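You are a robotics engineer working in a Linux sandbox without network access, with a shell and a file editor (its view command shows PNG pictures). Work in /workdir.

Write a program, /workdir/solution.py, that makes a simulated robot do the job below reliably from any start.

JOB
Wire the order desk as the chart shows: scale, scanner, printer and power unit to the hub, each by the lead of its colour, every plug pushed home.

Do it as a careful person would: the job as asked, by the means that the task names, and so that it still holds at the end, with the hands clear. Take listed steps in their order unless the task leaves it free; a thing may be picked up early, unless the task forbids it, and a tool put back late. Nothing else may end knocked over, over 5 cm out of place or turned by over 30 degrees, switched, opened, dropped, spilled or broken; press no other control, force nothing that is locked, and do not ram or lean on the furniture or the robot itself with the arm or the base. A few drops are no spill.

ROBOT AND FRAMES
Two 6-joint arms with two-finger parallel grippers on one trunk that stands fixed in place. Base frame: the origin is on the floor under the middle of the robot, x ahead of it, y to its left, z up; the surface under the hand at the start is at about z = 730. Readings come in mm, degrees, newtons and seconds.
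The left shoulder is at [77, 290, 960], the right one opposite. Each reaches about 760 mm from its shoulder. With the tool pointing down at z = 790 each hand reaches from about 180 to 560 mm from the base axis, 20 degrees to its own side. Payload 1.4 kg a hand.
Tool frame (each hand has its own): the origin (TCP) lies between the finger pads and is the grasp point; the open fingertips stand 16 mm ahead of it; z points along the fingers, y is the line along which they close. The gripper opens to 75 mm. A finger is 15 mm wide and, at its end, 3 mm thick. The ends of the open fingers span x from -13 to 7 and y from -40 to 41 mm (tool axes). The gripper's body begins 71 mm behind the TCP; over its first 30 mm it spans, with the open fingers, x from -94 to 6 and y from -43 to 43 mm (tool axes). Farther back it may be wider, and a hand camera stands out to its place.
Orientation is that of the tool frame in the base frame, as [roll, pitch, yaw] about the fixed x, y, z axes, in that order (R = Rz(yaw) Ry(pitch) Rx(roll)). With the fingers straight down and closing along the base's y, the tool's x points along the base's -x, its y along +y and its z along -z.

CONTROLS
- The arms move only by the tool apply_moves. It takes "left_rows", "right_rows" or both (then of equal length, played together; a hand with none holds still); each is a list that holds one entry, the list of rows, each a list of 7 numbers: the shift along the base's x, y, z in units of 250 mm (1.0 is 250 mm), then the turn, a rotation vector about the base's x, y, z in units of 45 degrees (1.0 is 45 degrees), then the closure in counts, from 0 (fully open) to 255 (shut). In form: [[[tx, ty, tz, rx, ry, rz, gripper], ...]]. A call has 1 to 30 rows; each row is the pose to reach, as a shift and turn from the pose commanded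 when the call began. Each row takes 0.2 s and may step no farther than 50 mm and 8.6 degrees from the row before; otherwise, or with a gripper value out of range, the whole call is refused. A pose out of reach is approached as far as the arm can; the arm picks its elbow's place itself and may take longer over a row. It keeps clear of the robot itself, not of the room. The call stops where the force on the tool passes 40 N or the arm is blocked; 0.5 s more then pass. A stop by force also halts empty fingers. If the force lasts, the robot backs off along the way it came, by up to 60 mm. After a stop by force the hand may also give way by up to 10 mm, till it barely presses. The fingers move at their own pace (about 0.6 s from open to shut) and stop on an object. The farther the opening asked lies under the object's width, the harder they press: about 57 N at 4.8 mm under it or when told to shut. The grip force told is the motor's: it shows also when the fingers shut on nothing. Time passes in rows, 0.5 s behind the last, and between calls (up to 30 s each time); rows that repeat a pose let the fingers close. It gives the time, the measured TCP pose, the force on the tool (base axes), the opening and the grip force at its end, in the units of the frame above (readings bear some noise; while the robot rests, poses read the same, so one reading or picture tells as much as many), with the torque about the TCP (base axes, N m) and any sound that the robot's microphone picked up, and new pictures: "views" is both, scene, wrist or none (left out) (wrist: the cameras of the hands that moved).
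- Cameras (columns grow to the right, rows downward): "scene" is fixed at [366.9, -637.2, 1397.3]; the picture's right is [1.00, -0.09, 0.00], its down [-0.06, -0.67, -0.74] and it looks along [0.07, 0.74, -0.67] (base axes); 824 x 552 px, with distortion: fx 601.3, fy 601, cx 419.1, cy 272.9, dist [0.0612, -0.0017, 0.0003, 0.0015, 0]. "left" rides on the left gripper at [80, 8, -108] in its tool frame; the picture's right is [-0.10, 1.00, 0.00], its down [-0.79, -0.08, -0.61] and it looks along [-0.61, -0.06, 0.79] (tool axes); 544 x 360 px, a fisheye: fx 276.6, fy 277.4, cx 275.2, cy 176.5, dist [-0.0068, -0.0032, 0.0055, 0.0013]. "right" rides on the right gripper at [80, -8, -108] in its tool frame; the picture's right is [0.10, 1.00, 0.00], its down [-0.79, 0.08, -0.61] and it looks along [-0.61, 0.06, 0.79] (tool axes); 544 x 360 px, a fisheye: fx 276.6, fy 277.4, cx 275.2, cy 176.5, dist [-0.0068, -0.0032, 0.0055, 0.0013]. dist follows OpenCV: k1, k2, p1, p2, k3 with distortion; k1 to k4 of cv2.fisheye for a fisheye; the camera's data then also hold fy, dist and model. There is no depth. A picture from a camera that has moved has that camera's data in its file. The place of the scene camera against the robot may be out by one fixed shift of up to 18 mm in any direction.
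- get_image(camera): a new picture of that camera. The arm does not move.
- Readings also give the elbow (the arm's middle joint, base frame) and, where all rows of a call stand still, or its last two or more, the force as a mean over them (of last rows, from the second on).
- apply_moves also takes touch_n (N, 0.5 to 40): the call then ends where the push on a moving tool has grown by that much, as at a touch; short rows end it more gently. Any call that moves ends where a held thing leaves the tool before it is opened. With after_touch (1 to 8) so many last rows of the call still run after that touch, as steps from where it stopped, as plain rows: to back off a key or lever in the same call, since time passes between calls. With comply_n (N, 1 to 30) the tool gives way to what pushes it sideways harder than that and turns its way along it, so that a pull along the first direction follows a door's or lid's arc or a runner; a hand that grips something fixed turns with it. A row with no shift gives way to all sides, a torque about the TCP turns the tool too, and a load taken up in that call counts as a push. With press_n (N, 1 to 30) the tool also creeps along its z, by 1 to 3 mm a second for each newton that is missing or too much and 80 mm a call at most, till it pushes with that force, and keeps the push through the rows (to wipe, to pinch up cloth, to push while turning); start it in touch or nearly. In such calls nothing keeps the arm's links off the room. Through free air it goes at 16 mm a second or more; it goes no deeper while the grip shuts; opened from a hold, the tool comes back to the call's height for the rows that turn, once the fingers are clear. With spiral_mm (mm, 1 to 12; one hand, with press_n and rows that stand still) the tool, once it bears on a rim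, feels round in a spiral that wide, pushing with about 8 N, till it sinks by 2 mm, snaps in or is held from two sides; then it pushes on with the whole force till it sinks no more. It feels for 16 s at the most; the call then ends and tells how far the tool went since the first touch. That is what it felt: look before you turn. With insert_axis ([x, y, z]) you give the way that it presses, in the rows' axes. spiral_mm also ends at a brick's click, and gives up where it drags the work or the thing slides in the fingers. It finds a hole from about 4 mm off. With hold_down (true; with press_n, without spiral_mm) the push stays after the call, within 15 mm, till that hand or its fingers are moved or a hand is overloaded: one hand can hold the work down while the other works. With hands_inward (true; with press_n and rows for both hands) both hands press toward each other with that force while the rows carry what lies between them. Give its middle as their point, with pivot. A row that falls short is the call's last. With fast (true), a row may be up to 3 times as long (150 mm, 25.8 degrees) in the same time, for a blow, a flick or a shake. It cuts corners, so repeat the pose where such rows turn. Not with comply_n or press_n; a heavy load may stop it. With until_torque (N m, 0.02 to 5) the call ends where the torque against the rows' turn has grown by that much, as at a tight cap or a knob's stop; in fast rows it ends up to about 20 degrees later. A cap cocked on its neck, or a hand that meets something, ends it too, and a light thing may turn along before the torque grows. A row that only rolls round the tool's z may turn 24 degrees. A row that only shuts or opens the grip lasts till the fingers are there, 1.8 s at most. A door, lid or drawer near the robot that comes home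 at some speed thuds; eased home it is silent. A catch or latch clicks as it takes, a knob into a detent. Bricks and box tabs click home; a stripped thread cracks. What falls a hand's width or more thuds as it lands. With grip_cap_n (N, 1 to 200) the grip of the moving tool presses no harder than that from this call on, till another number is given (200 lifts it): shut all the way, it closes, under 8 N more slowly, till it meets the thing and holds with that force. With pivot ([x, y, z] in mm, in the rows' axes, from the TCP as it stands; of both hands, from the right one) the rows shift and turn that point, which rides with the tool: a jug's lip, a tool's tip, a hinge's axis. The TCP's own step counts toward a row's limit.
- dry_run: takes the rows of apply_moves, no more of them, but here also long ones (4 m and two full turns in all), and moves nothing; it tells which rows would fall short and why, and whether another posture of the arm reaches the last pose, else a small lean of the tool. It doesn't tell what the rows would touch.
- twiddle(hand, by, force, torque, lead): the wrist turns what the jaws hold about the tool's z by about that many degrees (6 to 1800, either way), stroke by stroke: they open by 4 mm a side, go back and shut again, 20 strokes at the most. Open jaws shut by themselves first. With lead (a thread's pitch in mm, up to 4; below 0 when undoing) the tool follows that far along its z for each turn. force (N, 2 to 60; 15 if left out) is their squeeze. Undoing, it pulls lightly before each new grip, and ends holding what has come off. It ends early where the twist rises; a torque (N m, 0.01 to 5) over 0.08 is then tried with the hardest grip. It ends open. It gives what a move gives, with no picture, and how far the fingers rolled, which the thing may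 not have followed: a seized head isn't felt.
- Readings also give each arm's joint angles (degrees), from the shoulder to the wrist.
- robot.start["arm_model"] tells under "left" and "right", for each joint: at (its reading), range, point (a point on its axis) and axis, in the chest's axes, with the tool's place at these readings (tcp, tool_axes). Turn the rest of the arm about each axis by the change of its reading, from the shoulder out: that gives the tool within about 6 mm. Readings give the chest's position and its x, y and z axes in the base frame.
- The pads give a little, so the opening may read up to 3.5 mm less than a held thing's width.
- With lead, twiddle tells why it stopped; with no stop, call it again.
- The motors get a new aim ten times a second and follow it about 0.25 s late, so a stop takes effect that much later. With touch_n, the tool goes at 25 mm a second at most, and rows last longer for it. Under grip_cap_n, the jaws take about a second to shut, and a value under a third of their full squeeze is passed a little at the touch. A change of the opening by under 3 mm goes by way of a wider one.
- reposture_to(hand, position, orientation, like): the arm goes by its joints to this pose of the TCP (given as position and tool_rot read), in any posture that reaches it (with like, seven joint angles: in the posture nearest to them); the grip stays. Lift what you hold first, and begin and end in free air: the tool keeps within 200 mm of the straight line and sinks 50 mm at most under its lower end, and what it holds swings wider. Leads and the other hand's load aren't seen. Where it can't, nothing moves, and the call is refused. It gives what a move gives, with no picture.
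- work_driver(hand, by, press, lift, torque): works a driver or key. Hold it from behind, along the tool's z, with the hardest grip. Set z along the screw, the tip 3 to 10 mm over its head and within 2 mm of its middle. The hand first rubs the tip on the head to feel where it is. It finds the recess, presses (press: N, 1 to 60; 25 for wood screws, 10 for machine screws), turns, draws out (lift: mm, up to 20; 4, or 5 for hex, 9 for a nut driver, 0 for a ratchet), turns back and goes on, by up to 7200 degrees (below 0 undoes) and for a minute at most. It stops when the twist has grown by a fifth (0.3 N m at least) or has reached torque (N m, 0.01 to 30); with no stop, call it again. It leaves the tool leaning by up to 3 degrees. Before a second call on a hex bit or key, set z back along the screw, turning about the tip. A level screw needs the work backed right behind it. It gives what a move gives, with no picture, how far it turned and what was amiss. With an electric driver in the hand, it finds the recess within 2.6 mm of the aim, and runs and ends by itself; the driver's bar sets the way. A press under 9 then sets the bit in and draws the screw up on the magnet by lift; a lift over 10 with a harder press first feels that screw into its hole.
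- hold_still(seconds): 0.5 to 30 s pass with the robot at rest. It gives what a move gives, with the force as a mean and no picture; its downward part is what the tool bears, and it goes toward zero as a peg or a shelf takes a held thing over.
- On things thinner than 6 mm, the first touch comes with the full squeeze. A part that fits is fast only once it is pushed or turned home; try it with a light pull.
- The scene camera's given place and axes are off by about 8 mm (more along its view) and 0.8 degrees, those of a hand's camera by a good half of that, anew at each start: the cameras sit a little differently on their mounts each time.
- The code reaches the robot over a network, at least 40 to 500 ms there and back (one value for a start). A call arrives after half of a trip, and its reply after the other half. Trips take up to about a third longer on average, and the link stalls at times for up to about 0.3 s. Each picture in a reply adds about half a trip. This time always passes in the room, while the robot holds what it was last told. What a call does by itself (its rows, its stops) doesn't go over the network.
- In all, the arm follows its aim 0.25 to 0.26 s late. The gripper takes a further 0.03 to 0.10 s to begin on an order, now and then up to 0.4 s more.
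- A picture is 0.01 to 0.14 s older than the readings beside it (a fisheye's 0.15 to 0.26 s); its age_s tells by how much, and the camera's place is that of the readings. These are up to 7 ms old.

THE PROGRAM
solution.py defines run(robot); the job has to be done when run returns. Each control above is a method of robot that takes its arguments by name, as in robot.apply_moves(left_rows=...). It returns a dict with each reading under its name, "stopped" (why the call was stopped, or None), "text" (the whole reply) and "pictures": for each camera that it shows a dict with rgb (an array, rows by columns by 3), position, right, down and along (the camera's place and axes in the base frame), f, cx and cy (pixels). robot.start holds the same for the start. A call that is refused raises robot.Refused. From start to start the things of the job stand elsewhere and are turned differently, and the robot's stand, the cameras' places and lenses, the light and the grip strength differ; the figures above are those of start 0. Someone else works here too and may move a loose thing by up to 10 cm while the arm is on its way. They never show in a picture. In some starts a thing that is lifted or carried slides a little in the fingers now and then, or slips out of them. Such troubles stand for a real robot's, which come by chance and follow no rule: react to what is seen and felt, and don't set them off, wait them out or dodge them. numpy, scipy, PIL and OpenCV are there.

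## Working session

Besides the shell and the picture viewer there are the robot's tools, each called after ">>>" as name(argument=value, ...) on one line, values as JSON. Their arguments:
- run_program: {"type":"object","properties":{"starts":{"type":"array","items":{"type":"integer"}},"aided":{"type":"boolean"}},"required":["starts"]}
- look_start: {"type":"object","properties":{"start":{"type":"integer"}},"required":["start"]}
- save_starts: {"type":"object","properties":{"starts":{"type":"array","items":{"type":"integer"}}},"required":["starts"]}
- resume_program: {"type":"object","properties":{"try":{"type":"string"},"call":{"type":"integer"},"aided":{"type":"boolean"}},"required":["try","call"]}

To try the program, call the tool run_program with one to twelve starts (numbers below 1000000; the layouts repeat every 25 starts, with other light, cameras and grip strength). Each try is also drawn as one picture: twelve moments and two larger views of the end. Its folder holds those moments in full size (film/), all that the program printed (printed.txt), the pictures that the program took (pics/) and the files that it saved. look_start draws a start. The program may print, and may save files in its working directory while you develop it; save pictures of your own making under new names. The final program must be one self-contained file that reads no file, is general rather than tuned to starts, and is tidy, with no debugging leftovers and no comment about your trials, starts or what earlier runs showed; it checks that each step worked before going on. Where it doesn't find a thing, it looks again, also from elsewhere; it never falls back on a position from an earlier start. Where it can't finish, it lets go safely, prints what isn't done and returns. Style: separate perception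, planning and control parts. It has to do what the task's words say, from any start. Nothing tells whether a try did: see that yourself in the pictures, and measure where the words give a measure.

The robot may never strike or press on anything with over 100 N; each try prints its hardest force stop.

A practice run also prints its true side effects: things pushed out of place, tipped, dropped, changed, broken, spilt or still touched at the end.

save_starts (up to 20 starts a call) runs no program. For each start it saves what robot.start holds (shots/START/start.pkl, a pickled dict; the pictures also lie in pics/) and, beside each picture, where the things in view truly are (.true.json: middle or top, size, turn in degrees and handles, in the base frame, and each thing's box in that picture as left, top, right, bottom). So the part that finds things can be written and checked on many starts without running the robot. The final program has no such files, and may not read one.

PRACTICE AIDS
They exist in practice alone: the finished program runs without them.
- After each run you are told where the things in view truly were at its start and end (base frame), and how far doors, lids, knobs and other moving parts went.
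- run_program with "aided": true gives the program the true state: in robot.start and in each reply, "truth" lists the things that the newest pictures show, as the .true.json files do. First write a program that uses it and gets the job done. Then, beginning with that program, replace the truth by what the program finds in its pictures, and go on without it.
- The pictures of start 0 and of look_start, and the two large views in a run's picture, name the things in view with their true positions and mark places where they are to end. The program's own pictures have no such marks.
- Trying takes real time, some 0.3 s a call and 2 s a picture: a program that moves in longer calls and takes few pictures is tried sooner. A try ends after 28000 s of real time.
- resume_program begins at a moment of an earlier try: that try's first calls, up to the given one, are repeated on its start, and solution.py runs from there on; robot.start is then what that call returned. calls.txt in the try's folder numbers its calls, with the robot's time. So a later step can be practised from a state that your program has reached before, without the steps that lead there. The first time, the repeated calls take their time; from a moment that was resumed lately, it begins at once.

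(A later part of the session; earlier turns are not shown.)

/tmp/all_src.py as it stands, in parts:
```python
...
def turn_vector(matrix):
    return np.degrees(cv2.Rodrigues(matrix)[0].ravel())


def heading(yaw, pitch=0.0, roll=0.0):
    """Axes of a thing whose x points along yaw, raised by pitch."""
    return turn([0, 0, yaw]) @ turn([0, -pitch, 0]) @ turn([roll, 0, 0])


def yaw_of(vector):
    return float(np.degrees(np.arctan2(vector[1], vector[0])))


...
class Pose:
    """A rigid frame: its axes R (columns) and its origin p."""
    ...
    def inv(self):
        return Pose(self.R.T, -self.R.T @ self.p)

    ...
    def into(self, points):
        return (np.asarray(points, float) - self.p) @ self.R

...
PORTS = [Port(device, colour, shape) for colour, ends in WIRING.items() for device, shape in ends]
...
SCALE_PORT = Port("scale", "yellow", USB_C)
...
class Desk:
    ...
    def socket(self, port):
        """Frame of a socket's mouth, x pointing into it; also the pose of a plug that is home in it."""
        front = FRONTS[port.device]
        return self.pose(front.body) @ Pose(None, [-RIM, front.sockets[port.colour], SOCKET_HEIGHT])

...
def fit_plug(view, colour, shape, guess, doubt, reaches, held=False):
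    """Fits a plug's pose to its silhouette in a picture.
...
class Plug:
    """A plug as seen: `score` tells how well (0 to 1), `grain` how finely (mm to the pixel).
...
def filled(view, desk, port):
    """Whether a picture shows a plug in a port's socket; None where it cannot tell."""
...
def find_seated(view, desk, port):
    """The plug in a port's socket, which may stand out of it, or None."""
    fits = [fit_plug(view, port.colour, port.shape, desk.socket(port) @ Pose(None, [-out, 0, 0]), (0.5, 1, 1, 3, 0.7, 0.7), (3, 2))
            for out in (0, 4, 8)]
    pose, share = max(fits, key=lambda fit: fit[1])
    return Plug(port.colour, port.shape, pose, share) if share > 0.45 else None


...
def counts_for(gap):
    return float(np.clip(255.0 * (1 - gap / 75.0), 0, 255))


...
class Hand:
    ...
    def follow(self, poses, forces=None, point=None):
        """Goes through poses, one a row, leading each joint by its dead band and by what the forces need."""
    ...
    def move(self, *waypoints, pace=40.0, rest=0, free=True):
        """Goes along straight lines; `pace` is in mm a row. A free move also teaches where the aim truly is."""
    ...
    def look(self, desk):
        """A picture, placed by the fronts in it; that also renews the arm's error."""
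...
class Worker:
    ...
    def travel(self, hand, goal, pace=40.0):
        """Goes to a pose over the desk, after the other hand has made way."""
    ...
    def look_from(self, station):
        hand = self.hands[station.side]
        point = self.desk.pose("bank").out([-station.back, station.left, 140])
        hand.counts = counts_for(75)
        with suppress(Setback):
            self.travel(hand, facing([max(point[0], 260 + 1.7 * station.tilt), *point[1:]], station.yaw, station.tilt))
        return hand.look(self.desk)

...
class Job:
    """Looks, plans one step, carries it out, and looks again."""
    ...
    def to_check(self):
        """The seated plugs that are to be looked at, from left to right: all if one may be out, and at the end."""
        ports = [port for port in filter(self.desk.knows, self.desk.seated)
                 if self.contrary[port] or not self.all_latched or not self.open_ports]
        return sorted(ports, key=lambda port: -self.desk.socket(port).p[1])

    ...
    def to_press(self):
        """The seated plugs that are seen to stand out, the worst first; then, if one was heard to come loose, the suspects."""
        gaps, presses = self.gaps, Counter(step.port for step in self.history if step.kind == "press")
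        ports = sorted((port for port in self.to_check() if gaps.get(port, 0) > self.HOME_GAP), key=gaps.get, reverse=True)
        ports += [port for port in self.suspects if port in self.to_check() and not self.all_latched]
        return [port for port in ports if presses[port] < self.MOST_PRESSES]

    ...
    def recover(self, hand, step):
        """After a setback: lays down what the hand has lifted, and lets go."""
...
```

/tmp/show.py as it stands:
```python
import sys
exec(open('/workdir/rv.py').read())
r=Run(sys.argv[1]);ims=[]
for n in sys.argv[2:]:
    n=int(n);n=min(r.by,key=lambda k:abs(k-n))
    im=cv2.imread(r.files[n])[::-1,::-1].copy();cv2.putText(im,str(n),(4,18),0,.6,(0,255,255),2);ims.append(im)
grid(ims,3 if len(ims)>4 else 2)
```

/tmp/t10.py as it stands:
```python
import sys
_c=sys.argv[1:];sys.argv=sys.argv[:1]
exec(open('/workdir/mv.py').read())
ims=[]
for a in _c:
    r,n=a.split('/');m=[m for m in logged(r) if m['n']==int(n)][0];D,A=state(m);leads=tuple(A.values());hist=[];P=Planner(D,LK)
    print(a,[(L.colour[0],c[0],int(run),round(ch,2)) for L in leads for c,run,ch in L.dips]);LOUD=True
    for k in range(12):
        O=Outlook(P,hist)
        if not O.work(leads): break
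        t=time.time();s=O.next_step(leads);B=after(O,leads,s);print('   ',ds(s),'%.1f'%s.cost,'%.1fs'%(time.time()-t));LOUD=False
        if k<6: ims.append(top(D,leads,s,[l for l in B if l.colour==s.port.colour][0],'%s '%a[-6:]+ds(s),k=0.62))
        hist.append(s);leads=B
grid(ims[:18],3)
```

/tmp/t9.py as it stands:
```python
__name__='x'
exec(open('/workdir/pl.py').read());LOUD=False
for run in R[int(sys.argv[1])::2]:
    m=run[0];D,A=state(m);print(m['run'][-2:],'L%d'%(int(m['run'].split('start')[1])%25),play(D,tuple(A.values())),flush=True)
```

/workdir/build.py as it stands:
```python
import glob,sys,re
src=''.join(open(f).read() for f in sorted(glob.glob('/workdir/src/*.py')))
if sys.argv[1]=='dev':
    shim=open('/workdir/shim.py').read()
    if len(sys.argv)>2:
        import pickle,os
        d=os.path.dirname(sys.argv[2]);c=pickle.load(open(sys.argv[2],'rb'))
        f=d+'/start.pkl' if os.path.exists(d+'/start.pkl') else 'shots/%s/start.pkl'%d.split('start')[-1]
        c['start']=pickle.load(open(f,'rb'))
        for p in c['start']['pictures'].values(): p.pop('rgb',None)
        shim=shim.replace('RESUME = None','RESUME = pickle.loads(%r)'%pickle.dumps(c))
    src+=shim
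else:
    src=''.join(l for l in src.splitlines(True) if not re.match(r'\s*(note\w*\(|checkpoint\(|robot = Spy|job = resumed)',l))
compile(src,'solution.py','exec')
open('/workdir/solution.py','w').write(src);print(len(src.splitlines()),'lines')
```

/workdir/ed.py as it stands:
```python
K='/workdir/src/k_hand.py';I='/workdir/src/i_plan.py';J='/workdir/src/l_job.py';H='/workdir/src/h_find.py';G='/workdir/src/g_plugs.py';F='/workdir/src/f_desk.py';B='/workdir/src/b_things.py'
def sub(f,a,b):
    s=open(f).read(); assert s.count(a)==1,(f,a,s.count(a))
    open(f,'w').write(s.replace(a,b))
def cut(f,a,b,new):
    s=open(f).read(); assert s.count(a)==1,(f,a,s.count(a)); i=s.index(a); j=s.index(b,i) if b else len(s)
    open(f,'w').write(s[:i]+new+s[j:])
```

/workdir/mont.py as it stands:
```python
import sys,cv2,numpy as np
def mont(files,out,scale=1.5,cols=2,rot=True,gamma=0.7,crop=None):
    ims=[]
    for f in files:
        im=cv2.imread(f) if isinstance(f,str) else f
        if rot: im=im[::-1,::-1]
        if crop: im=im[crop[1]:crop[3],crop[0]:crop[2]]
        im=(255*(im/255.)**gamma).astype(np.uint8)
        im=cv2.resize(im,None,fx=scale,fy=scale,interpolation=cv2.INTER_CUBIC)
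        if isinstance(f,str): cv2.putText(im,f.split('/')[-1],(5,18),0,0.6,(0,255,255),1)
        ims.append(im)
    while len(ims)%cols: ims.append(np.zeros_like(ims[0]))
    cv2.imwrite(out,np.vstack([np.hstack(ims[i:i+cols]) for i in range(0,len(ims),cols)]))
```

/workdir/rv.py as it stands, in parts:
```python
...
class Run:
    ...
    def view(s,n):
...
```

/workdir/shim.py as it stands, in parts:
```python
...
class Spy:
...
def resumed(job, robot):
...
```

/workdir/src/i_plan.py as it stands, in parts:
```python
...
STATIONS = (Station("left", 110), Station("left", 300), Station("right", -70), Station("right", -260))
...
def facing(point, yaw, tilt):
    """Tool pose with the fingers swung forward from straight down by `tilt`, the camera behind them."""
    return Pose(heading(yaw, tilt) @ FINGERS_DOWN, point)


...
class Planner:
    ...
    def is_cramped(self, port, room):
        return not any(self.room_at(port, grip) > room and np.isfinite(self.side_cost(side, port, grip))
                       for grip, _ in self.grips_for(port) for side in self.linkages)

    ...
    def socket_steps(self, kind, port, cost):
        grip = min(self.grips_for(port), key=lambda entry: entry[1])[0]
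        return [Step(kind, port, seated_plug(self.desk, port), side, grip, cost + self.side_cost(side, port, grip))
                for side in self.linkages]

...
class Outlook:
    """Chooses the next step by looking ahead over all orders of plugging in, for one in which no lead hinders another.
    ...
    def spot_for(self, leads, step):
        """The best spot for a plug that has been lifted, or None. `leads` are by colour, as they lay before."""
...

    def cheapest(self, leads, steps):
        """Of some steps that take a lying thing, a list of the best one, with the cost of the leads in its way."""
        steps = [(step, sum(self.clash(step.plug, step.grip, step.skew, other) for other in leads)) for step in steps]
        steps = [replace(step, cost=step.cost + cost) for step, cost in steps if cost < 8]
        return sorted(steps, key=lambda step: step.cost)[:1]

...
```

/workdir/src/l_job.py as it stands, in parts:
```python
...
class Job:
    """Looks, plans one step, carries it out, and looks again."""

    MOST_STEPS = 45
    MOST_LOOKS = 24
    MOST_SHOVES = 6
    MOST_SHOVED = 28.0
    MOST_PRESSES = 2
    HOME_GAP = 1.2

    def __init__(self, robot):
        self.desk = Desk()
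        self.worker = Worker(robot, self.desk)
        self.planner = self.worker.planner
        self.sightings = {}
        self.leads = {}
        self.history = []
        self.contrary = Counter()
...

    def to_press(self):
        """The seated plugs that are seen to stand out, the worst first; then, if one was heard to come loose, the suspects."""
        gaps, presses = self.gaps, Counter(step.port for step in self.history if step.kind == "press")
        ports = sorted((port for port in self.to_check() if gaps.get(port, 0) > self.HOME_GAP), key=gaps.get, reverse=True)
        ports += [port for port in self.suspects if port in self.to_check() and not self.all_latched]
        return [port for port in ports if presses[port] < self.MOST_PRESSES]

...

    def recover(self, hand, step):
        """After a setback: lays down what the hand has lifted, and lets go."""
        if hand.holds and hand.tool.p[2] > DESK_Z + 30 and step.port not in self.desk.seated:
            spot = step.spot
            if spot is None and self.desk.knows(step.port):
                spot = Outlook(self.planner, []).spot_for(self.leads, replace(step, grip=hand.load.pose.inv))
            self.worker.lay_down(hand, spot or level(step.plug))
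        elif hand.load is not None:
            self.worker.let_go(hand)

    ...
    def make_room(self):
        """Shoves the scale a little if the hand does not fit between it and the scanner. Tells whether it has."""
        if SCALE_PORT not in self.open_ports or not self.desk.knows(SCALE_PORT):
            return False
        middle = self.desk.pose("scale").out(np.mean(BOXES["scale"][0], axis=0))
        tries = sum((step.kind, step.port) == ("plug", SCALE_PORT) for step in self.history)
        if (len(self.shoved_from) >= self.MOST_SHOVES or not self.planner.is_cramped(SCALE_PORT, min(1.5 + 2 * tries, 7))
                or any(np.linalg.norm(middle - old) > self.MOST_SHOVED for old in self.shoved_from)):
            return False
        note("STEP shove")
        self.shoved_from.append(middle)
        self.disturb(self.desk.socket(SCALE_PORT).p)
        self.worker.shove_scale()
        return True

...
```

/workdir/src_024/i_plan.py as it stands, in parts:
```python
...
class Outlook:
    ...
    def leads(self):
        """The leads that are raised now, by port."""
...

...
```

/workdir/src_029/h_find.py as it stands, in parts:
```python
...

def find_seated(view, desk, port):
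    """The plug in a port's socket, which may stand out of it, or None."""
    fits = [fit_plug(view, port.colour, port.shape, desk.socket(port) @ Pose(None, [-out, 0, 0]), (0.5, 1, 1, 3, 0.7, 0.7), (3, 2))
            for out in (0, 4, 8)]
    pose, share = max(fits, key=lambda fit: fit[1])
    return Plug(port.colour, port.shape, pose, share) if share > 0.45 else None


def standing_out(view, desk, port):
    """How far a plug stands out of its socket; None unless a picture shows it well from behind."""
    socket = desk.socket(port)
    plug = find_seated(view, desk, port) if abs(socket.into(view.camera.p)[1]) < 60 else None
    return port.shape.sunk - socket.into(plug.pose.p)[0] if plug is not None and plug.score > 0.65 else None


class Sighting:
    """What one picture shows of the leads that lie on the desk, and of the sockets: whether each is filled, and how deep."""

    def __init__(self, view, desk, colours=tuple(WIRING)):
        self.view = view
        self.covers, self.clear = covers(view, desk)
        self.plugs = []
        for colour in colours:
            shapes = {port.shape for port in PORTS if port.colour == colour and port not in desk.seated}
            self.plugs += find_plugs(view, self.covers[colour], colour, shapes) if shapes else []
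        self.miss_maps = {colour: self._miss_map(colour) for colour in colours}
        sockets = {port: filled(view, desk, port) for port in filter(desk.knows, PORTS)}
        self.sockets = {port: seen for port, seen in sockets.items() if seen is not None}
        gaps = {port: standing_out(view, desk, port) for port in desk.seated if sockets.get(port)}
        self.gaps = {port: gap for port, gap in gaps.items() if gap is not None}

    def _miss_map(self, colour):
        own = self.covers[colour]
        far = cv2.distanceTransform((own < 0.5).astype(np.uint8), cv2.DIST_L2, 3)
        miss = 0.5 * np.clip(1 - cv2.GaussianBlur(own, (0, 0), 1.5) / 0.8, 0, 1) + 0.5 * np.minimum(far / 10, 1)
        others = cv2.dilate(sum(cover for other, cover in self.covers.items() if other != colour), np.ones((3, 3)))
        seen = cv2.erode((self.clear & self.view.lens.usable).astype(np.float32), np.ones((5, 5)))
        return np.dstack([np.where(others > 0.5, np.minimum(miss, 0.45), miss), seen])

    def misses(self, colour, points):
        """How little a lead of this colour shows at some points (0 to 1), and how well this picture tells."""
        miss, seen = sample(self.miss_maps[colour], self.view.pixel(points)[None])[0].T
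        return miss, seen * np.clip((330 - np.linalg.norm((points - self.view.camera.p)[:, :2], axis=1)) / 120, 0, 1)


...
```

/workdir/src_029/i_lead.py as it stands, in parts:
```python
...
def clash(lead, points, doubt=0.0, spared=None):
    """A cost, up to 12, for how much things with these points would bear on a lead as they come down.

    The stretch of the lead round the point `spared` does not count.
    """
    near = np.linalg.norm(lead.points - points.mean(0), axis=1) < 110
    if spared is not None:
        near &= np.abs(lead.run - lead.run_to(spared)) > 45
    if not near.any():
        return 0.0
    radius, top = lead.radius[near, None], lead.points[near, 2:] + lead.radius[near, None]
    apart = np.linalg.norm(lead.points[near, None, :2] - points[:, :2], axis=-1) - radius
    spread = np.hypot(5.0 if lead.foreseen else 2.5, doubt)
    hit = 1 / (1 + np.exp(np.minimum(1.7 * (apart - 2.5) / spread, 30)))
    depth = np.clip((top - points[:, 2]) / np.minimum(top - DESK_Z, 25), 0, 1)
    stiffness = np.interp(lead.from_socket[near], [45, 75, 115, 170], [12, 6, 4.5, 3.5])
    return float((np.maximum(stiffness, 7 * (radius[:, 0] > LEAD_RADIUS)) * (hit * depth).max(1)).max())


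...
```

```bash
cd /workdir && grep "look #4[01][0-9]\|look #42\|station" runs/030_start137/log.txt | tail -32 | cut -c1-120 | head -20; python /tmp/show.py 030_start137 411 418 427 430 433 440; cat rv.py; sed -n '/^def fit_plug/,$p' src/g_plugs.py
```

```text
  station l 110 150 18 0
  station l 110 150 18 0
  station r -70 150 18 0
  station l 110 150 18 0
  station r -70 150 18 0
  station l 110 150 18 0
  station r -70 150 18 0
  station l 220 130 18 0
   look #407 l {'hub': 18, 'scanner': 6, 'scale': 14} [ 1.02  1.58  0.15 -2.53  0.69 -0.64]
  station l 140 150 18 0
   look #409 l {'hub': 12, 'scanner': 7, 'power': 6, 'scale': 18} [ 1.41  1.11  0.05 -1.44  3.32 -0.7 ]
  station l 70 150 18 0
   look #411 l {'hub': 14, 'scanner': 2, 'power': 6, 'printer': 5, 'scale': 23} [ 1.78  0.88  0.12  0.08  5.61 -1.07]
  station l -20 150 18 0
   look #413 l {'hub': 15, 'scanner': 6, 'printer': 7, 'scale': 17} [ 2.22  0.49  0.14  1.83  7.16 -2.28]
  station r -140 150 18 0
   look #416 r {'hub': 13, 'scanner': 7, 'power': 6, 'printer': 6} [ 0.03  0.48  0.5   0.13 -3.58 -0.29]
  station r -220 140 18 0
   look #418 r {'hub': 17, 'power': 4, 'printer': 11} [ 0.33  0.61  0.76  0.35 -1.43  0.62]
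  station l 110 150 18 0
"""replay helpers: looks of a run"""
import glob,pickle,json
_src=''.join(open(f).read() for f in sorted(glob.glob('/workdir/src/*.py')))
open('/tmp/all_src.py','w').write(_src)
exec(compile(_src,'/tmp/all_src.py','exec'))
np.set_printoptions(precision=2,suppress=True,linewidth=200)
from mont import mont
SH={s.name:s for s in(USB_A,USB_C,JACK,BARREL,NETWORK)}
_L={}
class Run:
    def __init__(s,d):
        s.d=d='/workdir/runs/'+d;s.looks=pickle.load(open(d+'/looks.pkl','rb'))
        fs=[f for f in sorted(glob.glob(d+'/pics/*.png'),key=lambda f:int(f.split('/')[-1].split('_')[0])) if '/000_' not in f and 'scene' not in f]
        s.files=dict(zip([l['n'] for l in s.looks],fs));s.by={l['n']:l for l in s.looks}
        if len(fs)!=len(s.looks): print('count mismatch',d,len(fs),len(s.looks))
    def view(s,n):
        l=s.by[n];f=s.files[n];p=json.load(open(f[:-4]+'.json'));p=p.get('camera',p);p['rgb']=cv2.imread(f)[:,:,::-1].copy()
        k=(p['f'],p['cx'],p['cy'])
        if k not in _L:_L[k]=Lens(p)
        cam=Pose(*l['camera']);mount=Pose(*l['mount'])
        v=View(_L[k],p,cam@mount.inv,l['gap']);v.camera=cam;v.mount=mount;v.located=l['located'];v.l=l;v.n=n
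        h=hidden_by_hand(v.lens,mount,v.gap).astype(np.uint8)
        v.load=l['load'] and Plug(l['load'][0],SH[l['load'][1]],Pose(*l['load'][2]),1,0)
        if v.load: draw_plug(h,v,v.load.shape,v.tool@v.load.pose)
        v.hidden=v.covered=h>0
        D=Desk();D.names=list(l['names']);D.places=l['places'].copy();D.covariance=l['cov'].copy();D.seated={PORTS[i] for i in l['seated']};v.desk=D
        return v
TOT={47:USB_A,44:USB_C,52:JACK,48:BARREL,51:NETWORK}
def true_plugs(T):
    R=[]
    for t in T:
        if t['name'].endswith(' plug') and 'size' in t and int(max(t['size'])) in TOT:
            sh=TOT[int(max(t['size']))];H=heading(t['yaw']+90,90-t.get('tilt',90))
            R.append(Plug(t['name'][:-5],sh,Pose(H,np.array(t['centre'])+H[:,0]*(max(t['size'])/2-sh.tip)),1,0))
    return R
def crop(v,centre,half=(34,34),k=5,poses=(),gamma=.75,text=''):
    c=np.round(centre).astype(int);a=c-half
    M=np.array([[k,0,-a[0]*k],[0,k,-a[1]*k]],float)
    im=cv2.warpAffine((255*(np.clip(v.rgb,0,255)/255)**gamma).astype(np.uint8),M,(2*half[0]*k,2*half[1]*k),flags=cv2.INTER_CUBIC)[:,:,::-1].copy()
    for (sh,P),col in zip(poses,((0,255,0),(255,0,255),(255,255,0))):
        for px in outline(v,sh,P)[1]: cv2.circle(im,tuple(np.round((px-a)*k).astype(int)),1,col,-1)
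    im=im[::-1,::-1].copy();cv2.putText(im,text or str(v.n),(4,14),0,.45,(0,255,255),1);return im
def grid(ims,cols,out='/workdir/v/a.png'):
    ims=list(ims)
    while len(ims)%cols: ims.append(np.zeros_like(ims[0]))
    cv2.imwrite(out,np.vstack([np.hstack(ims[i:i+cols]) for i in range(0,len(ims),cols)]))
def map_offset(r):
    """true frame -> map frame, from lying plugs seen at the hover (xy shift and yaw about the bank), using the last map"""
    A=[];B=[]
    for l in r.looks[::3]:
        if l['load'] or not l['located'] or l['gap']<45: continue
        v=r.view(l['n'])
        for p in true_plugs(l['truth']):
            if p.middle[2]>740 or not v.lens.holds(v.pixel(p.middle),25) or np.linalg.norm(p.middle-v.camera.p)>300 or p.colour=='white': continue
            P,s=fit_plug(v,p.colour,p.shape,p.pose,(2,1,2,4,4,.3),(6,3,2))
            if s>.9: A.append(p.middle);B.append(P.out([-p.shape.length/2,0,0]))
        if len(A)>30: break
    A=np.array(A);B=np.array(B);a=A.mean(0);b=B.mean(0);X=A-a;Y=B-b
    th=np.degrees(np.arctan2((X[:,0]*Y[:,1]-X[:,1]*Y[:,0]).sum(),(X[:,:2]*Y[:,:2]).sum()));R=heading(th)
    M=Pose(R,(b-R@a)*[1,1,0]);return M,(M.out(A)-B).std(0)
def held_truth(v,M):
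    P=[p for p in true_plugs(v.l['truth']) if p.colour==v.load.colour and p.shape is v.load.shape]
    return min((M@p.pose for p in P),key=lambda Q:np.linalg.norm(Q.p-v.tool.p),default=None)
def fit_plug(view, colour, shape, guess, doubt, reaches, held=False):
    """Fits a plug's pose to its silhouette in a picture.

    `doubt` is the spread of the guess in the plug's own axes: three turns about the middle of its
    body, three shifts. Blur may swell the silhouette a little. Returns the pose and the share of
    the silhouette that agrees with it.
    """
    middle = np.array([-shape.length * (0.63 if held else 0.5), 0, 0])
    image = contrast(view, colour)
    blind = ((view.hidden & (not held)) | crossed(view, colour)).astype(np.float32)
    information = np.diag(1 / np.r_[doubt, 0.4 if held else 0.1] ** 2)
    x, share = np.zeros(7), 0.0

    def posed(x):
        return guess @ Pose().nudged(x[:6], middle)

    def misses(x):
        points, pixels, normals = edges
        return (((view.pixel(posed(x).out(points)) - pixels) * normals).sum(1)[:, None] + x[6]) / 0.5

    for reach in reaches:
        edges, count = find_edges(view, image, blind, shape, posed(x), reach)
        if edges is None or not len(edges[0]):
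            return guess, 0.0
        x, _ = least_squares(misses, x, information, np.zeros(7), 4, 0.7 * reach)
        share = (np.abs(misses(x)) < 1.6).sum() / count
    return posed(x), float(share)
```

View /workdir/v/a.png

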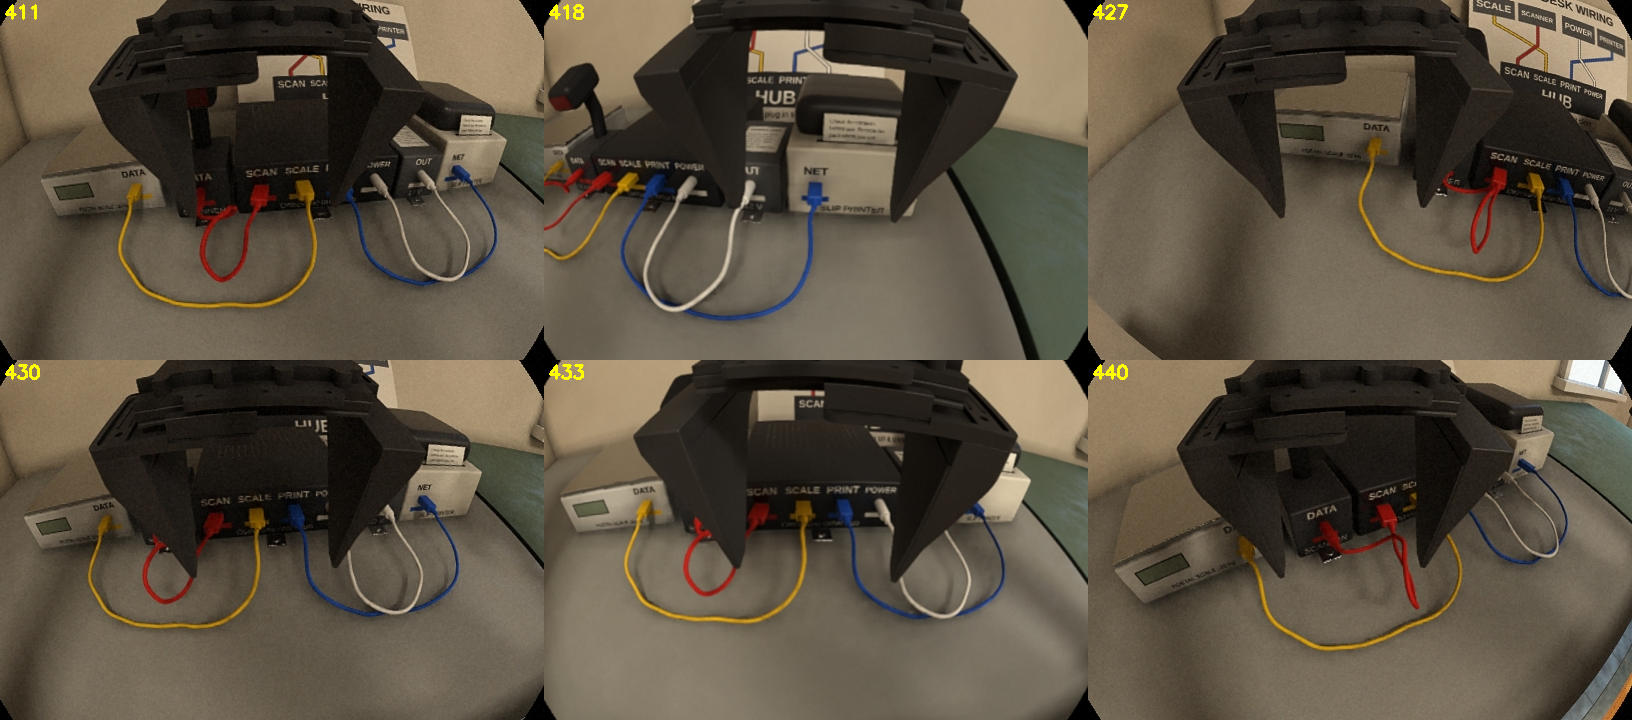

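```bash
cd /workdir && cat > /tmp/st1.py <<'EOF'
import glob,re,collections
rows=[]
for f in sorted(glob.glob('/workdir/runs/0[23]*_start*/log.txt')):
    if int(f.split('/')[-2][:3])<22: continue
    txt=open(f).read()
    for blk in re.split(r'(?m)^(?=STEP )',txt)[1:]:
        head=blk.split('\n')[0]
        if 'shove' in head: continue
        w=head.split();kind,port=w[4],w[5]
        body=blk.split('CHECKPOINT')[0]
        cs={m[0]:float(m[1]) for m in re.findall(r' c([rwyb])([\d.]+)',head)};ss={m[0]:float(m[1]) for m in re.findall(r' s([rwyb])([\d.]+)',head)}
        sb=re.findall(r'SETBACK (.*)',body)
        pop='heard: pop' in body and kind!='unplug'
        rows.append((f.split('/')[-2],w[1],kind,port,max([v for k,v in cs.items() if k!=port[0]],default=0),cs.get(port[0],0),max(ss.values(),default=0),sb[0][:32] if sb else '',pop))
for kind in('plug','move','draw'):
  print(kind)
  for lo,hi in((0,.5),(.5,1.5),(1.5,2.5),(2.5,3.5),(3.5,4.5),(4.5,6),(6,99)):
    r=[x for x in rows if x[2]==kind and lo<=x[4]<hi and x[6]<3 and x[0]!='029_start79']
    if r: print('  clash',lo,hi,len(r),'setbacks',sum(bool(x[7]) for x in r),'pops',sum(x[8] for x in r),dict(collections.Counter(x[7][:24] for x in r if x[7])))
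  for lo,hi in((.6,1.5),(1.5,3),(3,6),(6,11),(11,99)):
    r=[x for x in rows if x[2]==kind and lo<=x[6]<hi and x[4]<2.5]
    if r: print('  snag',lo,hi,len(r),'setbacks',sum(bool(x[7]) for x in r),'pops',sum(x[8] for x in r),dict(collections.Counter(x[7][:24] for x in r if x[7])))
for x in rows:
    if x[2]=='plug' and x[4]>=2.5: print(x)
EOF
python /tmp/st1.py | cut -c1-260
```

```text
plug
  clash 0 0.5 577 setbacks 93 pops 0 {'the plug has slid in the': 21, 'the plug is out of reach': 12, 'the plug is not where it': 29, 'the fingers do not get d': 5, 'the plug sits badly in t': 18, 'the fingers do not hold ': 3, 'something is in the hand': 1, '
  clash 0.5 1.5 8 setbacks 4 pops 0 {'the plug has slid in the': 3, 'the plug sits badly in t': 1}
  clash 1.5 2.5 3 setbacks 1 pops 0 {'the plug has slid in the': 1}
  clash 2.5 3.5 2 setbacks 1 pops 0 {'the plug is not where it': 1}
  clash 3.5 4.5 5 setbacks 4 pops 0 {'the plug sits badly in t': 2, 'something is in the hand': 2}
  clash 4.5 6 5 setbacks 4 pops 0 {'the plug sits badly in t': 3, 'the plug does not go in': 1}
  clash 6 99 1 setbacks 0 pops 0 {}
  snag 0.6 1.5 17 setbacks 2 pops 0 {'the plug has slid in the': 2}
  snag 1.5 3 10 setbacks 2 pops 0 {'the plug has slid in the': 1, 'the plug sits badly in t': 1}
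  snag 6 11 1 setbacks 0 pops 0 {}
  snag 11 99 1 setbacks 0 pops 0 {}
move
  clash 0 0.5 93 setbacks 24 pops 1 {'the fingers do not hold ': 2, 'the plug is out of reach': 1, 'the plug is not where it': 21}
  clash 0.5 1.5 2 setbacks 1 pops 0 {'the plug is not where it': 1}
  clash 1.5 2.5 1 setbacks 0 pops 0 {}
  snag 0.6 1.5 7 setbacks 0 pops 0 {}
  snag 1.5 3 2 setbacks 0 pops 0 {}
draw
  clash 0 0.5 21 setbacks 4 pops 0 {'the fingers do not catch': 4}
  clash 1.5 2.5 1 setbacks 0 pops 0 {}
  clash 2.5 3.5 1 setbacks 0 pops 0 {}
  snag 0.6 1.5 3 setbacks 0 pops 0 {}
  snag 1.5 3 2 setbacks 0 pops 0 {}
  snag 3 6 1 setbacks 0 pops 0 {}
('026_start51', '#198', 'plug', 'b/hub', 4.9, 0, 0, 'the plug sits badly in the finge', False)
('026_start58', '#166', 'plug', 'r/hub', 4.7, 0, 0, 'the plug does not go in', False)
('026_start62', '#197', 'plug', 'y/hub', 3.8, 0, 0, 'the plug sits badly in the finge', False)
('026_start62', '#276', 'plug', 'y/hub', 4.5, 0, 0, 'the plug sits badly in the finge', False)
('026_start67', '#262', 'plug', 'y/hub', 3.2, 0, 2.3, 'the plug is not where it was see', False)
('026_start67', '#269', 'plug', 'y/hub', 6.7, 0, 2.5, '', False)
('029_start92', '#200', 'plug', 'y/hub', 3.7, 0, 0, "something is in the hand's way", False)
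('029_start92', '#372', 'plug', 'y/hub', 4.7, 0, 14.0, 'the plug sits badly in the finge', False)
('029_start92', '#397', 'plug', 'y/hub', 5.3, 0, 14.0, 'the plug sits badly in the finge', False)
('029_start92', '#422', 'plug', 'y/hub', 5.1, 0, 14.0, '', False)
('029_start99', '#173', 'plug', 'b/hub', 4.7, 0, 0, 'the plug sits badly in the finge', False)
('030_start126', '#245', 'plug', 'b/hub', 5.1, 0, 0, '', False)
('030_start130', '#138', 'plug', 'y/hub', 3.6, 0, 0, '', False)
('030_start132', '#214', 'plug', 'b/hub', 5.0, 0, 10.0, 'the plug does not go in', False)
('030_start137', '#214', 'plug', 'y/hub', 3.7, 0, 0, "something is in the hand's way", False)
('030_start142', '#229', 'plug', 'y/hub', 3.6, 0, 0, 'the plug sits badly in the finge', False)
('030_start142', '#275', 'plug', 'b/hub', 2.6, 0, 0, '', False)
```

```bash
cd /workdir && cp -r src src_030 && cat > /tmp/e5.py <<'EOF'
from ed import *
L='/workdir/src/i_lead.py'
sub(L, "[45, 75, 115, 170], [12, 6, 4.5, 3.5])", "[45, 75, 115, 170], [15, 10.5, 8.5, 7])")
sub(L, "np.maximum(stiffness, 7 * (radius", "np.maximum(stiffness, 11 * (radius")
sub(L, "A cost, up to 12,", "A cost, up to 15,")
sub(I, "for step, cost in steps if cost < 8]", "for step, cost in steps if cost < 12]")
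EOF
PYTHONPATH=/workdir python /tmp/e5.py && python build.py dev && (python /tmp/t10.py 030_start137/29 030_start137/214 030_start142/229 > /tmp/a.txt; cp v/a.png v/b.png) ; cut -c1-300 /tmp/a.txt
```

```text
2681 lines
030_start137/29 []
  rest 9.1 ['y/hub'] move:y/hub:l35 ->[457. 253.]=7.0(4.7) | draw:y/hub:l5 @[365. 204.] ->[439. 268.]=8.3(6.0) | draw:r/sca:l5 @[351. 161.] ->[314. 168.]=9.0(5.5) | plug:r/sca:l50=9.1(0.2) | plug:b/hub:l42=9.1(0.0) | draw:y/sca:l5 @[304. 313.] ->[243. 386.]=9.5(6.0) | move:r/sca:l35 ->[458. 121.]=11
    move:y/hub:l35 ->[457. 253.] 4.7 20.7s
    plug:r/sca:l50 0.2 1.3s
    plug:r/hub:l46 0.6 1.2s
    plug:b/hub:l42 0.0 1.1s
    plug:w/hub:r42 0.0 0.8s
    plug:w/pow:r42 0.2 0.5s
    plug:b/pri:r42 0.2 0.4s
    plug:y/hub:l42 0.0 0.3s
    plug:y/sca:l42 0.9 0.1s
030_start137/214 [('w', 'b', 153, 0.0), ('w', 'b', 206, 0.0), ('b', 'w', 188, 1.0), ('b', 'w', 236, 1.0)]
  rest 7.7 ['y/hub'] draw:y/hub:l5 @[365. 204.] ->[312. 268.]=7.3(6.0) | plug:y/hub:l42=7.7(6.7) | draw:y/sca:l5 @[302. 282.] ->[240. 356.]=8.2(6.1) | unplug:r/sca:l50 ->[478. 151.]=8.8(7.4) | move:y/sca:l35 ->[456. 354.]=11.7(4.3) | move:y/hub:l35 ->[457. 253.]=12.4(11.3) | unplug:r/hub:l46 ->[498.
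    draw:y/hub:l5 @[365. 204.] ->[312. 268.] 6.0 9.0s
    plug:y/sca:l42 0.2 0.4s
    plug:y/hub:l42 1.1 0.1s
030_start142/229 [('r', 'y', 199, 1.0), ('w', 'b', 160, 1.0), ('y', 'r', 425, 0.0), ('b', 'w', 50, 0.0)]
  rest 12.1 ['b/hub', 'y/hub'] draw:y/hub:l5 @[310. 154.] ->[320.  62.]=10.8(6.0) | plug:y/hub:l42=11.8(7.3) | plug:b/hub:l42=12.1(4.8) | draw:b/hub:l5 @[300. -23.] ->[310.  64.]=13.4(6.0) | move:b/hub:l5 ->[407.  38.]=13.6(6.2) | plug:b/pri:r42=13.9(0.3) | unplug:r/sca:l50 ->[429. 190.]=14.6(7.9)
    draw:y/hub:l5 @[310. 154.] ->[320.  62.] 6.0 16.0s
    plug:y/hub:l42 0.1 10.7s
    plug:b/hub:l42 4.8 10.0s
    plug:b/pri:r42 0.0 0.1s
```

```bash
cd /workdir && cat > /tmp/f1.py <<'EOF'
exec(open('/workdir/rv.py').read())
import sys
for name,ports,lo in (('030_start137',['r/hub','r/sca'],405),('030_start126',['w/pow','b/hub'],272),('030_start132',['w/pow','b/hub'],440)):
  r=Run(name);ims=[]
  for n in r.by:
    if n<lo: continue
    v=r.view(n);D=v.desk
    if v.gap<45: continue
    for port in PORTS:
        nm='%s/%s'%(port.colour[0],port.device[:3])
        if nm not in ports: continue
        S=D.socket(port)
        if abs(S.into(v.camera.p)[1])>60: continue
        out=[]
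        for yaw,o in ((0,0),(0,4),(11,1),(-11,1)):
            g=S@Pose(heading(yaw),[-o,0,0])@Pose(None,[0,0,0])
            g=S@Pose(None,[port.shape.tip-o,0,0])@Pose(heading(yaw))@Pose(None,[-port.shape.tip,0,0])
            P,s=fit_plug(v,port.colour,port.shape,g,(0.5,1,1 if not yaw else 3,3,.7,.7),(3,2))
            Q=S.inv@P;out.append('%.2f x%.1f y%.1f yaw%.0f'%(s,Q.p[0],Q.p[1],yaw_of(Q.R[:,0])))
        print(name[-3:],n,nm,filled(v,D,port),' | '.join(out))
EOF
python /tmp/f1.py
```

```text
137 409 r/sca None 0.94 x0.7 y-0.6 yaw0 | 0.96 x0.2 y-0.6 yaw0 | 0.49 x0.5 y0.3 yaw15 | 0.43 x0.2 y-1.4 yaw-22
137 411 r/hub None 0.46 x-1.5 y2.1 yaw0 | 0.46 x-1.9 y2.2 yaw0 | 0.40 x-1.4 y-1.7 yaw6 | 1.00 x-1.8 y1.1 yaw-12
137 420 r/sca None 1.00 x1.2 y-0.5 yaw0 | 1.00 x0.8 y-0.5 yaw0 | 0.40 x-0.1 y0.4 yaw22 | 0.49 x1.8 y-1.1 yaw-14
137 420 r/hub None 0.48 x-2.3 y1.9 yaw1 | 0.52 x-2.6 y2.0 yaw1 | 0.23 x-1.9 y-2.7 yaw7 | 0.94 x-2.2 y0.6 yaw-13
137 427 r/sca None 0.00 x0.0 y0.0 yaw0 | 0.00 x-4.0 y0.0 yaw0 | 0.00 x-0.7 y-2.7 yaw11 | 0.00 x-0.7 y2.7 yaw-11
137 430 r/hub None 0.60 x-2.4 y1.9 yaw-1 | 0.56 x-3.0 y1.8 yaw-1 | 0.18 x-2.2 y-3.0 yaw12 | 0.96 x-1.6 y1.2 yaw-12
137 433 r/hub None 0.58 x-2.7 y2.2 yaw-2 | 0.56 x-3.2 y2.1 yaw-2 | 0.43 x-1.7 y-2.9 yaw12 | 0.96 x-1.9 y1.2 yaw-12
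137 440 r/sca None 0.90 x0.4 y-0.5 yaw1 | 0.87 x0.2 y-0.5 yaw1 | 0.58 x1.8 y-0.1 yaw10 | 0.40 x-0.1 y-1.2 yaw-15
126 291 b/hub None 0.62 x-0.6 y-0.1 yaw-0 | 0.62 x-1.3 y-0.1 yaw-0 | 0.53 x-0.2 y0.9 yaw17 | 0.67 x-1.6 y-1.3 yaw-16
126 293 w/pow None 1.00 x1.4 y0.3 yaw-3 | 1.00 x1.0 y0.3 yaw-3 | 0.38 x0.1 y1.1 yaw19 | 0.53 x0.7 y-0.8 yaw-17
126 297 b/hub None 0.92 x-0.5 y0.1 yaw-1 | 0.94 x-0.9 y0.1 yaw-1 | 0.35 x-0.9 y1.4 yaw24 | 0.42 x0.3 y-0.4 yaw-12
132 450 b/hub None 1.00 x0.9 y-0.7 yaw1 | 0.98 x0.4 y-0.8 yaw1 | 0.61 x1.0 y0.5 yaw17 | 0.45 x0.9 y-1.4 yaw-18
132 452 w/pow None 0.96 x-1.2 y-0.2 yaw1 | 0.96 x-1.7 y-0.2 yaw1 | 0.52 x-1.4 y0.8 yaw20 | 0.49 x-1.1 y-1.1 yaw-19
132 472 b/hub None 1.00 x0.7 y-0.7 yaw1 | 1.00 x0.3 y-0.7 yaw1 | 0.57 x-0.0 y0.3 yaw14 | 0.33 x0.5 y2.0 yaw-9
132 474 w/pow None 1.00 x1.1 y-0.2 yaw-0 | 1.00 x0.6 y-0.2 yaw-0 | 0.46 x0.1 y0.6 yaw14 | 0.48 x1.4 y-1.1 yaw-19
```

```bash
cd /workdir && (python /tmp/t9.py 0 > /tmp/t9_new0.txt &  python /tmp/t9.py 1 > /tmp/t9_new1.txt; wait); cat /tmp/t9_new0.txt /tmp/t9_new1.txt
```

```text
26 L1 MOVE:b/hub(5) r/sca r/hub(5) w/pow w/hub y/hub y/sca b/pri b/hub  [35.5s]
28 L3 r/hub r/sca w/pow w/hub y/hub y/sca b/hub b/pri  [1.4s]
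31 L6 MOVE:b/hub(5) w/hub w/pow r/hub y/hub y/sca r/sca b/hub b/pri  [22.1s]
33 L8 MOVE:y/hub(5) MOVE:b/hub(5) r/hub r/sca w/hub w/pow b/hub b/pri y/hub y/sca  [27.7s]
36 L11 r/hub r/sca b/pri b/hub w/hub w/pow y/hub y/sca  [1.4s]
38 L13 MOVE:y/hub(5) r/hub r/sca w/pow w/hub y/hub y/sca b/hub b/pri  [19.9s]
42 L17 MOVE:y/hub(5) MOVE:b/pri(4) w/pow b/pri w/hub b/hub r/sca r/hub y/hub y/sca  [42.1s]
25 L0 MOVE:b/hub(5) w/pow w/hub r/hub r/sca y/hub y/sca b/hub b/pri  [22.5s]
35 L10 r/sca w/hub r/hub y/hub y/sca b/hub b/pri w/pow  [1.3s]
41 L16 MOVE:y/hub(5) w/hub r/hub r/sca y/hub y/sca b/pri b/hub w/pow  [21.0s]
44 L19 w/hub r/sca r/hub y/hub y/sca b/hub b/pri w/pow  [1.5s]
46 L21 MOVE:y/hub(5) w/hub w/pow r/hub r/sca y/sca y/hub b/pri b/hub  [23.6s]
48 L23 MOVE:b/hub(5) MOVE:r/sca(8) r/hub w/hub w/pow y/hub y/sca r/sca b/hub b/pri  [44.8s]
27 L2 r/sca r/hub w/hub y/sca y/hub b/pri b/hub w/pow  [1.7s]
30 L5 MOVE:r/sca(4) r/hub w/pow w/hub y/sca y/hub r/sca b/hub b/pri  [21.9s]
32 L7 MOVE:y/sca(5) r/sca w/pow w/hub y/hub r/hub y/sca b/pri b/hub  [6.5s]
34 L9 r/hub w/pow w/hub y/hub r/sca y/sca b/pri b/hub  [1.5s]
37 L12 MOVE:y/hub(5) r/sca r/hub b/hub w/hub w/pow b/pri y/hub y/sca  [21.0s]
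40 L15 MOVE:w/pow(4) w/hub r/hub r/sca y/sca y/hub b/hub b/pri w/pow  [23.8s]
53 L3 r/hub r/sca w/pow w/hub y/hub y/sca b/hub b/pri  [1.4s]
29 L4 r/hub r/sca w/hub w/pow y/hub y/sca b/hub b/pri  [1.5s]
39 L14 MOVE:b/hub(5) w/pow w/hub r/sca r/hub y/hub y/sca b/hub b/pri  [23.7s]
43 L18 w/hub w/pow r/hub y/sca y/hub r/sca b/hub  [1.0s]
45 L20 MOVE:w/pow(7) MOVE:w/hub(5) r/hub r/sca y/hub y/sca b/hub w/pow w/hub b/pri  [23.6s]
47 L22 r/hub w/hub y/sca y/hub r/sca b/hub b/pri w/pow  [1.6s]
49 L24 w/pow w/hub r/hub y/sca y/hub r/sca b/hub b/pri  [1.5s]
```

```bash
cd /workdir && cat > /tmp/e6.py <<'EOF'
from ed import *
cut(H, 'def find_seated(view, desk, port):', 'class Sighting:', '''def find_seated(view, desk, port):
    """The plug in a port's socket, which may stand out of it or askew, or None."""
    best = None
    for out, yaw in ((0, 0), (4, 0), (8, 0), (1, 10), (1, -10)):
        if yaw and best.score > 0.8:
            break
        guess = desk.socket(port) @ Pose(heading(yaw), [-out, -yaw / 6, 0])
        pose, share = fit_plug(view, port.colour, port.shape, guess, (0.5, 1, 3 if yaw else 1, 3, 0.7, 0.7), (3, 2))
        if best is None or share > best.score + 0.2 * (yaw != 0):
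            best = Plug(port.colour, port.shape, pose, share)
    return best if best.score > 0.45 else None


def standing_out(view, desk, port):
    """How far a plug's shoulder stands out of its socket; None unless a picture shows it well from behind."""
    socket = desk.socket(port)
    plug = find_seated(view, desk, port) if abs(socket.into(view.camera.p)[1]) < 60 else None
    if plug is None or plug.score < 0.65:
        return None
    corners = plug.pose.out([(0, side * port.shape.width / 2, 0) for side in (-1, 1)])
    return port.shape.sunk - socket.into(corners)[:, 0].min()


''')
cut(J, '    def to_press(self):', '    def recover(self', '''    def times(self, kind, port):
        return sum((step.kind, step.port) == (kind, port) for step in self.history)

    def repairs(self):
        """What is to be done about seated plugs, as (kind, port): about those that stand out or could not be measured,
        the worst first; then, if one was heard to come loose, about the suspects. What pressing does not mend is redone."""
        gaps, ports = self.gaps, self.to_check()
        proud = sorted((port for port in ports if gaps.get(port, 0) > self.HOME_GAP), key=gaps.get, reverse=True)
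        unseen = [port for port in ports if port not in gaps and not self.open_ports and not self.times("press", port)]
        suspects = [port for port in self.suspects if port in ports and not self.all_latched]
        return ([("press", port) for port in proud + unseen + suspects if self.times("press", port) < self.MOST_PRESSES]
                + [("unplug", port) for port in proud if gaps[port] > 2 * self.HOME_GAP and self.times("unplug", port) < 2])

    def next_step(self):
        outlook = Outlook(self.planner, self.history)
        for kind, port in self.repairs():
            self.suspects = [suspect for suspect in self.suspects if suspect != port]
            step = min(self.planner.socket_steps(kind, port, 0.0), key=lambda step: step.cost)
            step.spot = outlook.spot_for(self.leads, step) if kind == "unplug" else None
            if kind == "press" or step.spot is not None:
                return step
        return outlook.next_step(tuple(self.leads.values()))

''')
sub(J, """        tries = sum((step.kind, step.port) == ("plug", SCALE_PORT) for step in self.history)
        if (len(self.shoved_from) >= self.MOST_SHOVES or not self.planner.is_cramped(SCALE_PORT, min(1.5 + 2 * tries, 7))
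""", """        room = min(1.5 + 2 * self.times("plug", SCALE_PORT), 7)
        if (len(self.shoved_from) >= self.MOST_SHOVES or not self.planner.is_cramped(SCALE_PORT, room)
""")
sub(J, "    HOME_GAP = 1.2\n", "    HOME_GAP = 1.3\n")
EOF
PYTHONPATH=/workdir python /tmp/e6.py && ls runs/030_start137/ck* && python build.py dev runs/030_start137/ck_405.pkl
```

```text
runs/030_start137/ck_105.pkl
runs/030_start137/ck_128.pkl
runs/030_start137/ck_155.pkl
runs/030_start137/ck_183.pkl
runs/030_start137/ck_212.pkl
runs/030_start137/ck_237.pkl
runs/030_start137/ck_25.pkl
runs/030_start137/ck_283.pkl
runs/030_start137/ck_344.pkl
runs/030_start137/ck_361.pkl
runs/030_start137/ck_378.pkl
runs/030_start137/ck_405.pkl
runs/030_start137/ck_50.pkl
runs/030_start137/ck_78.pkl
runs/030_start137/ck_8.pkl
2699 lines
```

>>> resume_program(try="030_start137", call=405)

```text
start 137: the program ran to its end; ended at 705 s after 40 calls; force stops 0; side effects: none; picture: runs/031_start137/film.png
truly, at the start (base frame, mm): red lead middle [387.0, 130.0, 733.0]; red plug middle [483.0, 121.0, 736.0], turned -117.0 degrees; red plug middle [447.0, 58.0, 735.0], turned -117.0 degrees; yellow lead middle [344.0, 296.0, 732.0]; yellow plug middle [449.0, 374.0, 734.0], turned -96.0 degrees; yellow plug middle [433.0, 199.0, 735.0], turned -96.0 degrees; blue lead middle [373.0, -111.0, 732.0]; blue plug middle [470.0, -202.0, 736.0], turned -92.0 degrees; blue plug middle [475.0, -26.0, 736.0], turned -92.0 degrees; white lead middle [412.0, -102.0, 733.0]; white plug middle [492.0, -151.0, 736.0], turned -99.0 degrees; white plug middle [503.0, -80.0, 736.0], turned -99.0 degrees; postal scale middle [637.0, 340.0, 768.0], turned -84.0 degrees
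truly, at the end (base frame, mm): red lead middle [450.0, 145.0, 783.0]; red plug middle [522.0, 190.0, 770.0], turned -89.0 degrees; red plug middle [520.0, 119.0, 770.0], turned -90.0 degrees; yellow lead middle [441.0, 178.0, 749.0]; yellow plug middle [542.0, 277.0, 770.0], turned -88.0 degrees; yellow plug middle [520.0, 73.0, 770.0], turned -90.0 degrees; blue lead middle [430.0, -70.0, 748.0]; blue plug middle [529.0, -163.0, 770.0], turned -88.0 degrees; blue plug middle [522.0, 27.0, 770.0], turned -90.0 degrees; white lead middle [435.0, -55.0, 759.0]; white plug middle [521.0, -91.0, 770.0], turned -90.0 degrees; white plug middle [521.0, -19.0, 770.0], turned -90.0 degrees; slip printer middle [633.0, -203.0, 794.0], turned -88.0 degrees; postal scale middle [646.0, 345.0, 768.0], turned -88.0 degrees
0 setbacks; All eight plugs are home.
```

```bash
cd /workdir && cat probe.py; ls runs/030_start129/ck* | head -20 | tr '\n' ' '; grep " map " runs/030_start129/log.txt | head -7 | cut -c1-140; sed -n '/STEP shove/,/CHECKPOINT/p' runs/030_start129/log.txt | cut -c1-150 | head -14
```

```text
import sys,subprocess
subprocess.run(['python','/workdir/build.py','dev']+sys.argv[2:])
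open('/workdir/solution.py','a').write(open(sys.argv[1]).read())
runs/030_start129/ck_127.pkl runs/030_start129/ck_153.pkl runs/030_start129/ck_183.pkl runs/030_start129/ck_222.pkl runs/030_start129/ck_23.pkl runs/030_start129/ck_254.pkl runs/030_start129/ck_276.pkl runs/030_start129/ck_302.pkl runs/030_start129/ck_33.pkl runs/030_start129/ck_4.pkl runs/030_start129/ck_42.pkl runs/030_start129/ck_51.pkl runs/030_start129/ck_60.pkl runs/030_start129/ck_86.pkl  map ['bank', 'scale', 'printer'] [[536.0, 102.0, -0.2], [576.6, 309.9, 29.0], [582.8, -115.8, -15.3]]
 map ['bank', 'printer', 'scale'] [[536.1, 101.9, -0.2], [582.6, -116.1, -15.4], [576.0, 325.4, 23.7]]
 map ['bank', 'printer', 'scale'] [[536.0, 101.8, -0.3], [582.5, -116.3, -15.5], [576.0, 328.7, 22.3]]
 map ['bank', 'printer', 'scale'] [[535.9, 101.7, -0.3], [582.2, -116.4, -15.5], [576.2, 329.6, 21.9]]
 map ['bank', 'printer', 'scale'] [[535.9, 101.7, -0.4], [582.0, -116.6, -15.5], [576.3, 331.0, 21.5]]
 map ['bank', 'printer', 'scale'] [[535.8, 101.7, -0.4], [582.0, -116.7, -15.7], [576.7, 335.5, 19.9]]
 map ['bank', 'printer', 'scale'] [[535.8, 101.8, -0.3], [582.0, -116.5, -15.8], [576.7, 335.4, 19.9]]
STEP shove
    #18 t=28 l 10 [496.0, 375.1, 787.0] F [0.5, 0.0, 0.1] gap 0.0 
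   look #19 l {'scanner': 10, 'scale': 24} [-0.4  -2.09  0.08 -3.5  -0.3   8.24]
    #20 t=30 l 6 [510.5, 390.1, 782.8] F [-0.4, 0.1, 0.4] gap 0.0 
    #21 t=33 l 10 [520.1, 417.1, 788.6] F [-13.0, -10.4, 2.3] gap 0.0 
    #22 t=35 l 4 [518.8, 404.2, 776.5] F [-2.0, -0.8, 0.6] gap 0.0 
    #23 t=36 l 6 [497.3, 371.8, 782.2] F [0.4, -0.5, 0.4] gap 0.0 
CHECKPOINT 23
STEP shove
    #29 t=49 l 10 [502.1, 396.6, 783.8] F [-0.8, -0.6, 1.0] gap 0.0 
   look #30 l {'scanner': 5, 'scale': 25} [-0.33 -2.08 -0.03 -3.74  1.9   8.46]
    #31 t=52 l 6 [517.7, 409.1, 781.9] F [-0.6, -0.2, 0.9] gap 0.0 
    #32 t=54 l 10 [519.9, 414.7, 780.2] F [-0.9, 0.1, 0.4] gap 0.0 ['stopped in row 7 (left hand): the force on the tool passed its limit at 40 N (the
    #33 t=55 l 4 [506.0, 399.3, 787.9] F [1.9, -0.9, -1.4] gap 0.0 
```

```bash
cd /workdir && cat > /tmp/p3.py <<'EOF'

def run(robot):
    robot = Spy(robot); job = resumed(Job(robot), robot); self = job.worker
    for st in (STATIONS[1], STATIONS[0]): self.look_from(st)
    hand, left, way = self.hands["left"], 108.0, heading(23)[:, 0]
    def tool(depth):
        return self.desk.pose("scale") @ facing([0, left, 52] + depth * way, 0, 62) @ Pose(None, [0, 0, -16])
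    hand.counts = counts_for(0)
    self.travel(hand, tool(-27)); hand.look(self.desk)
    hand.move(tool(-9), pace=5, rest=1)
    S = self.desk.pose("scale")
    for depth, f in zip((-4, -4, -4, -2, 0, 2, 4, 6, 8, 10), [4, 8, 11, 13, 14, 15, 15, 15, 15, 15]):
        st = hand.follow([tool(depth)], np.outer([f], S.R @ way), [0, 0, 16])
        print(depth, f, S.into(hand.tool.out([0, 0, 16])).round(1), turn_vector(tool(depth).R.T @ hand.tool.R).round(1), st and st[:30])
        if st: break
    hand.move(tool(-32), pace=8)
EOF
python probe.py /tmp/p3.py runs/030_start129/ck_23.pkl
```

```text
2699 lines
```

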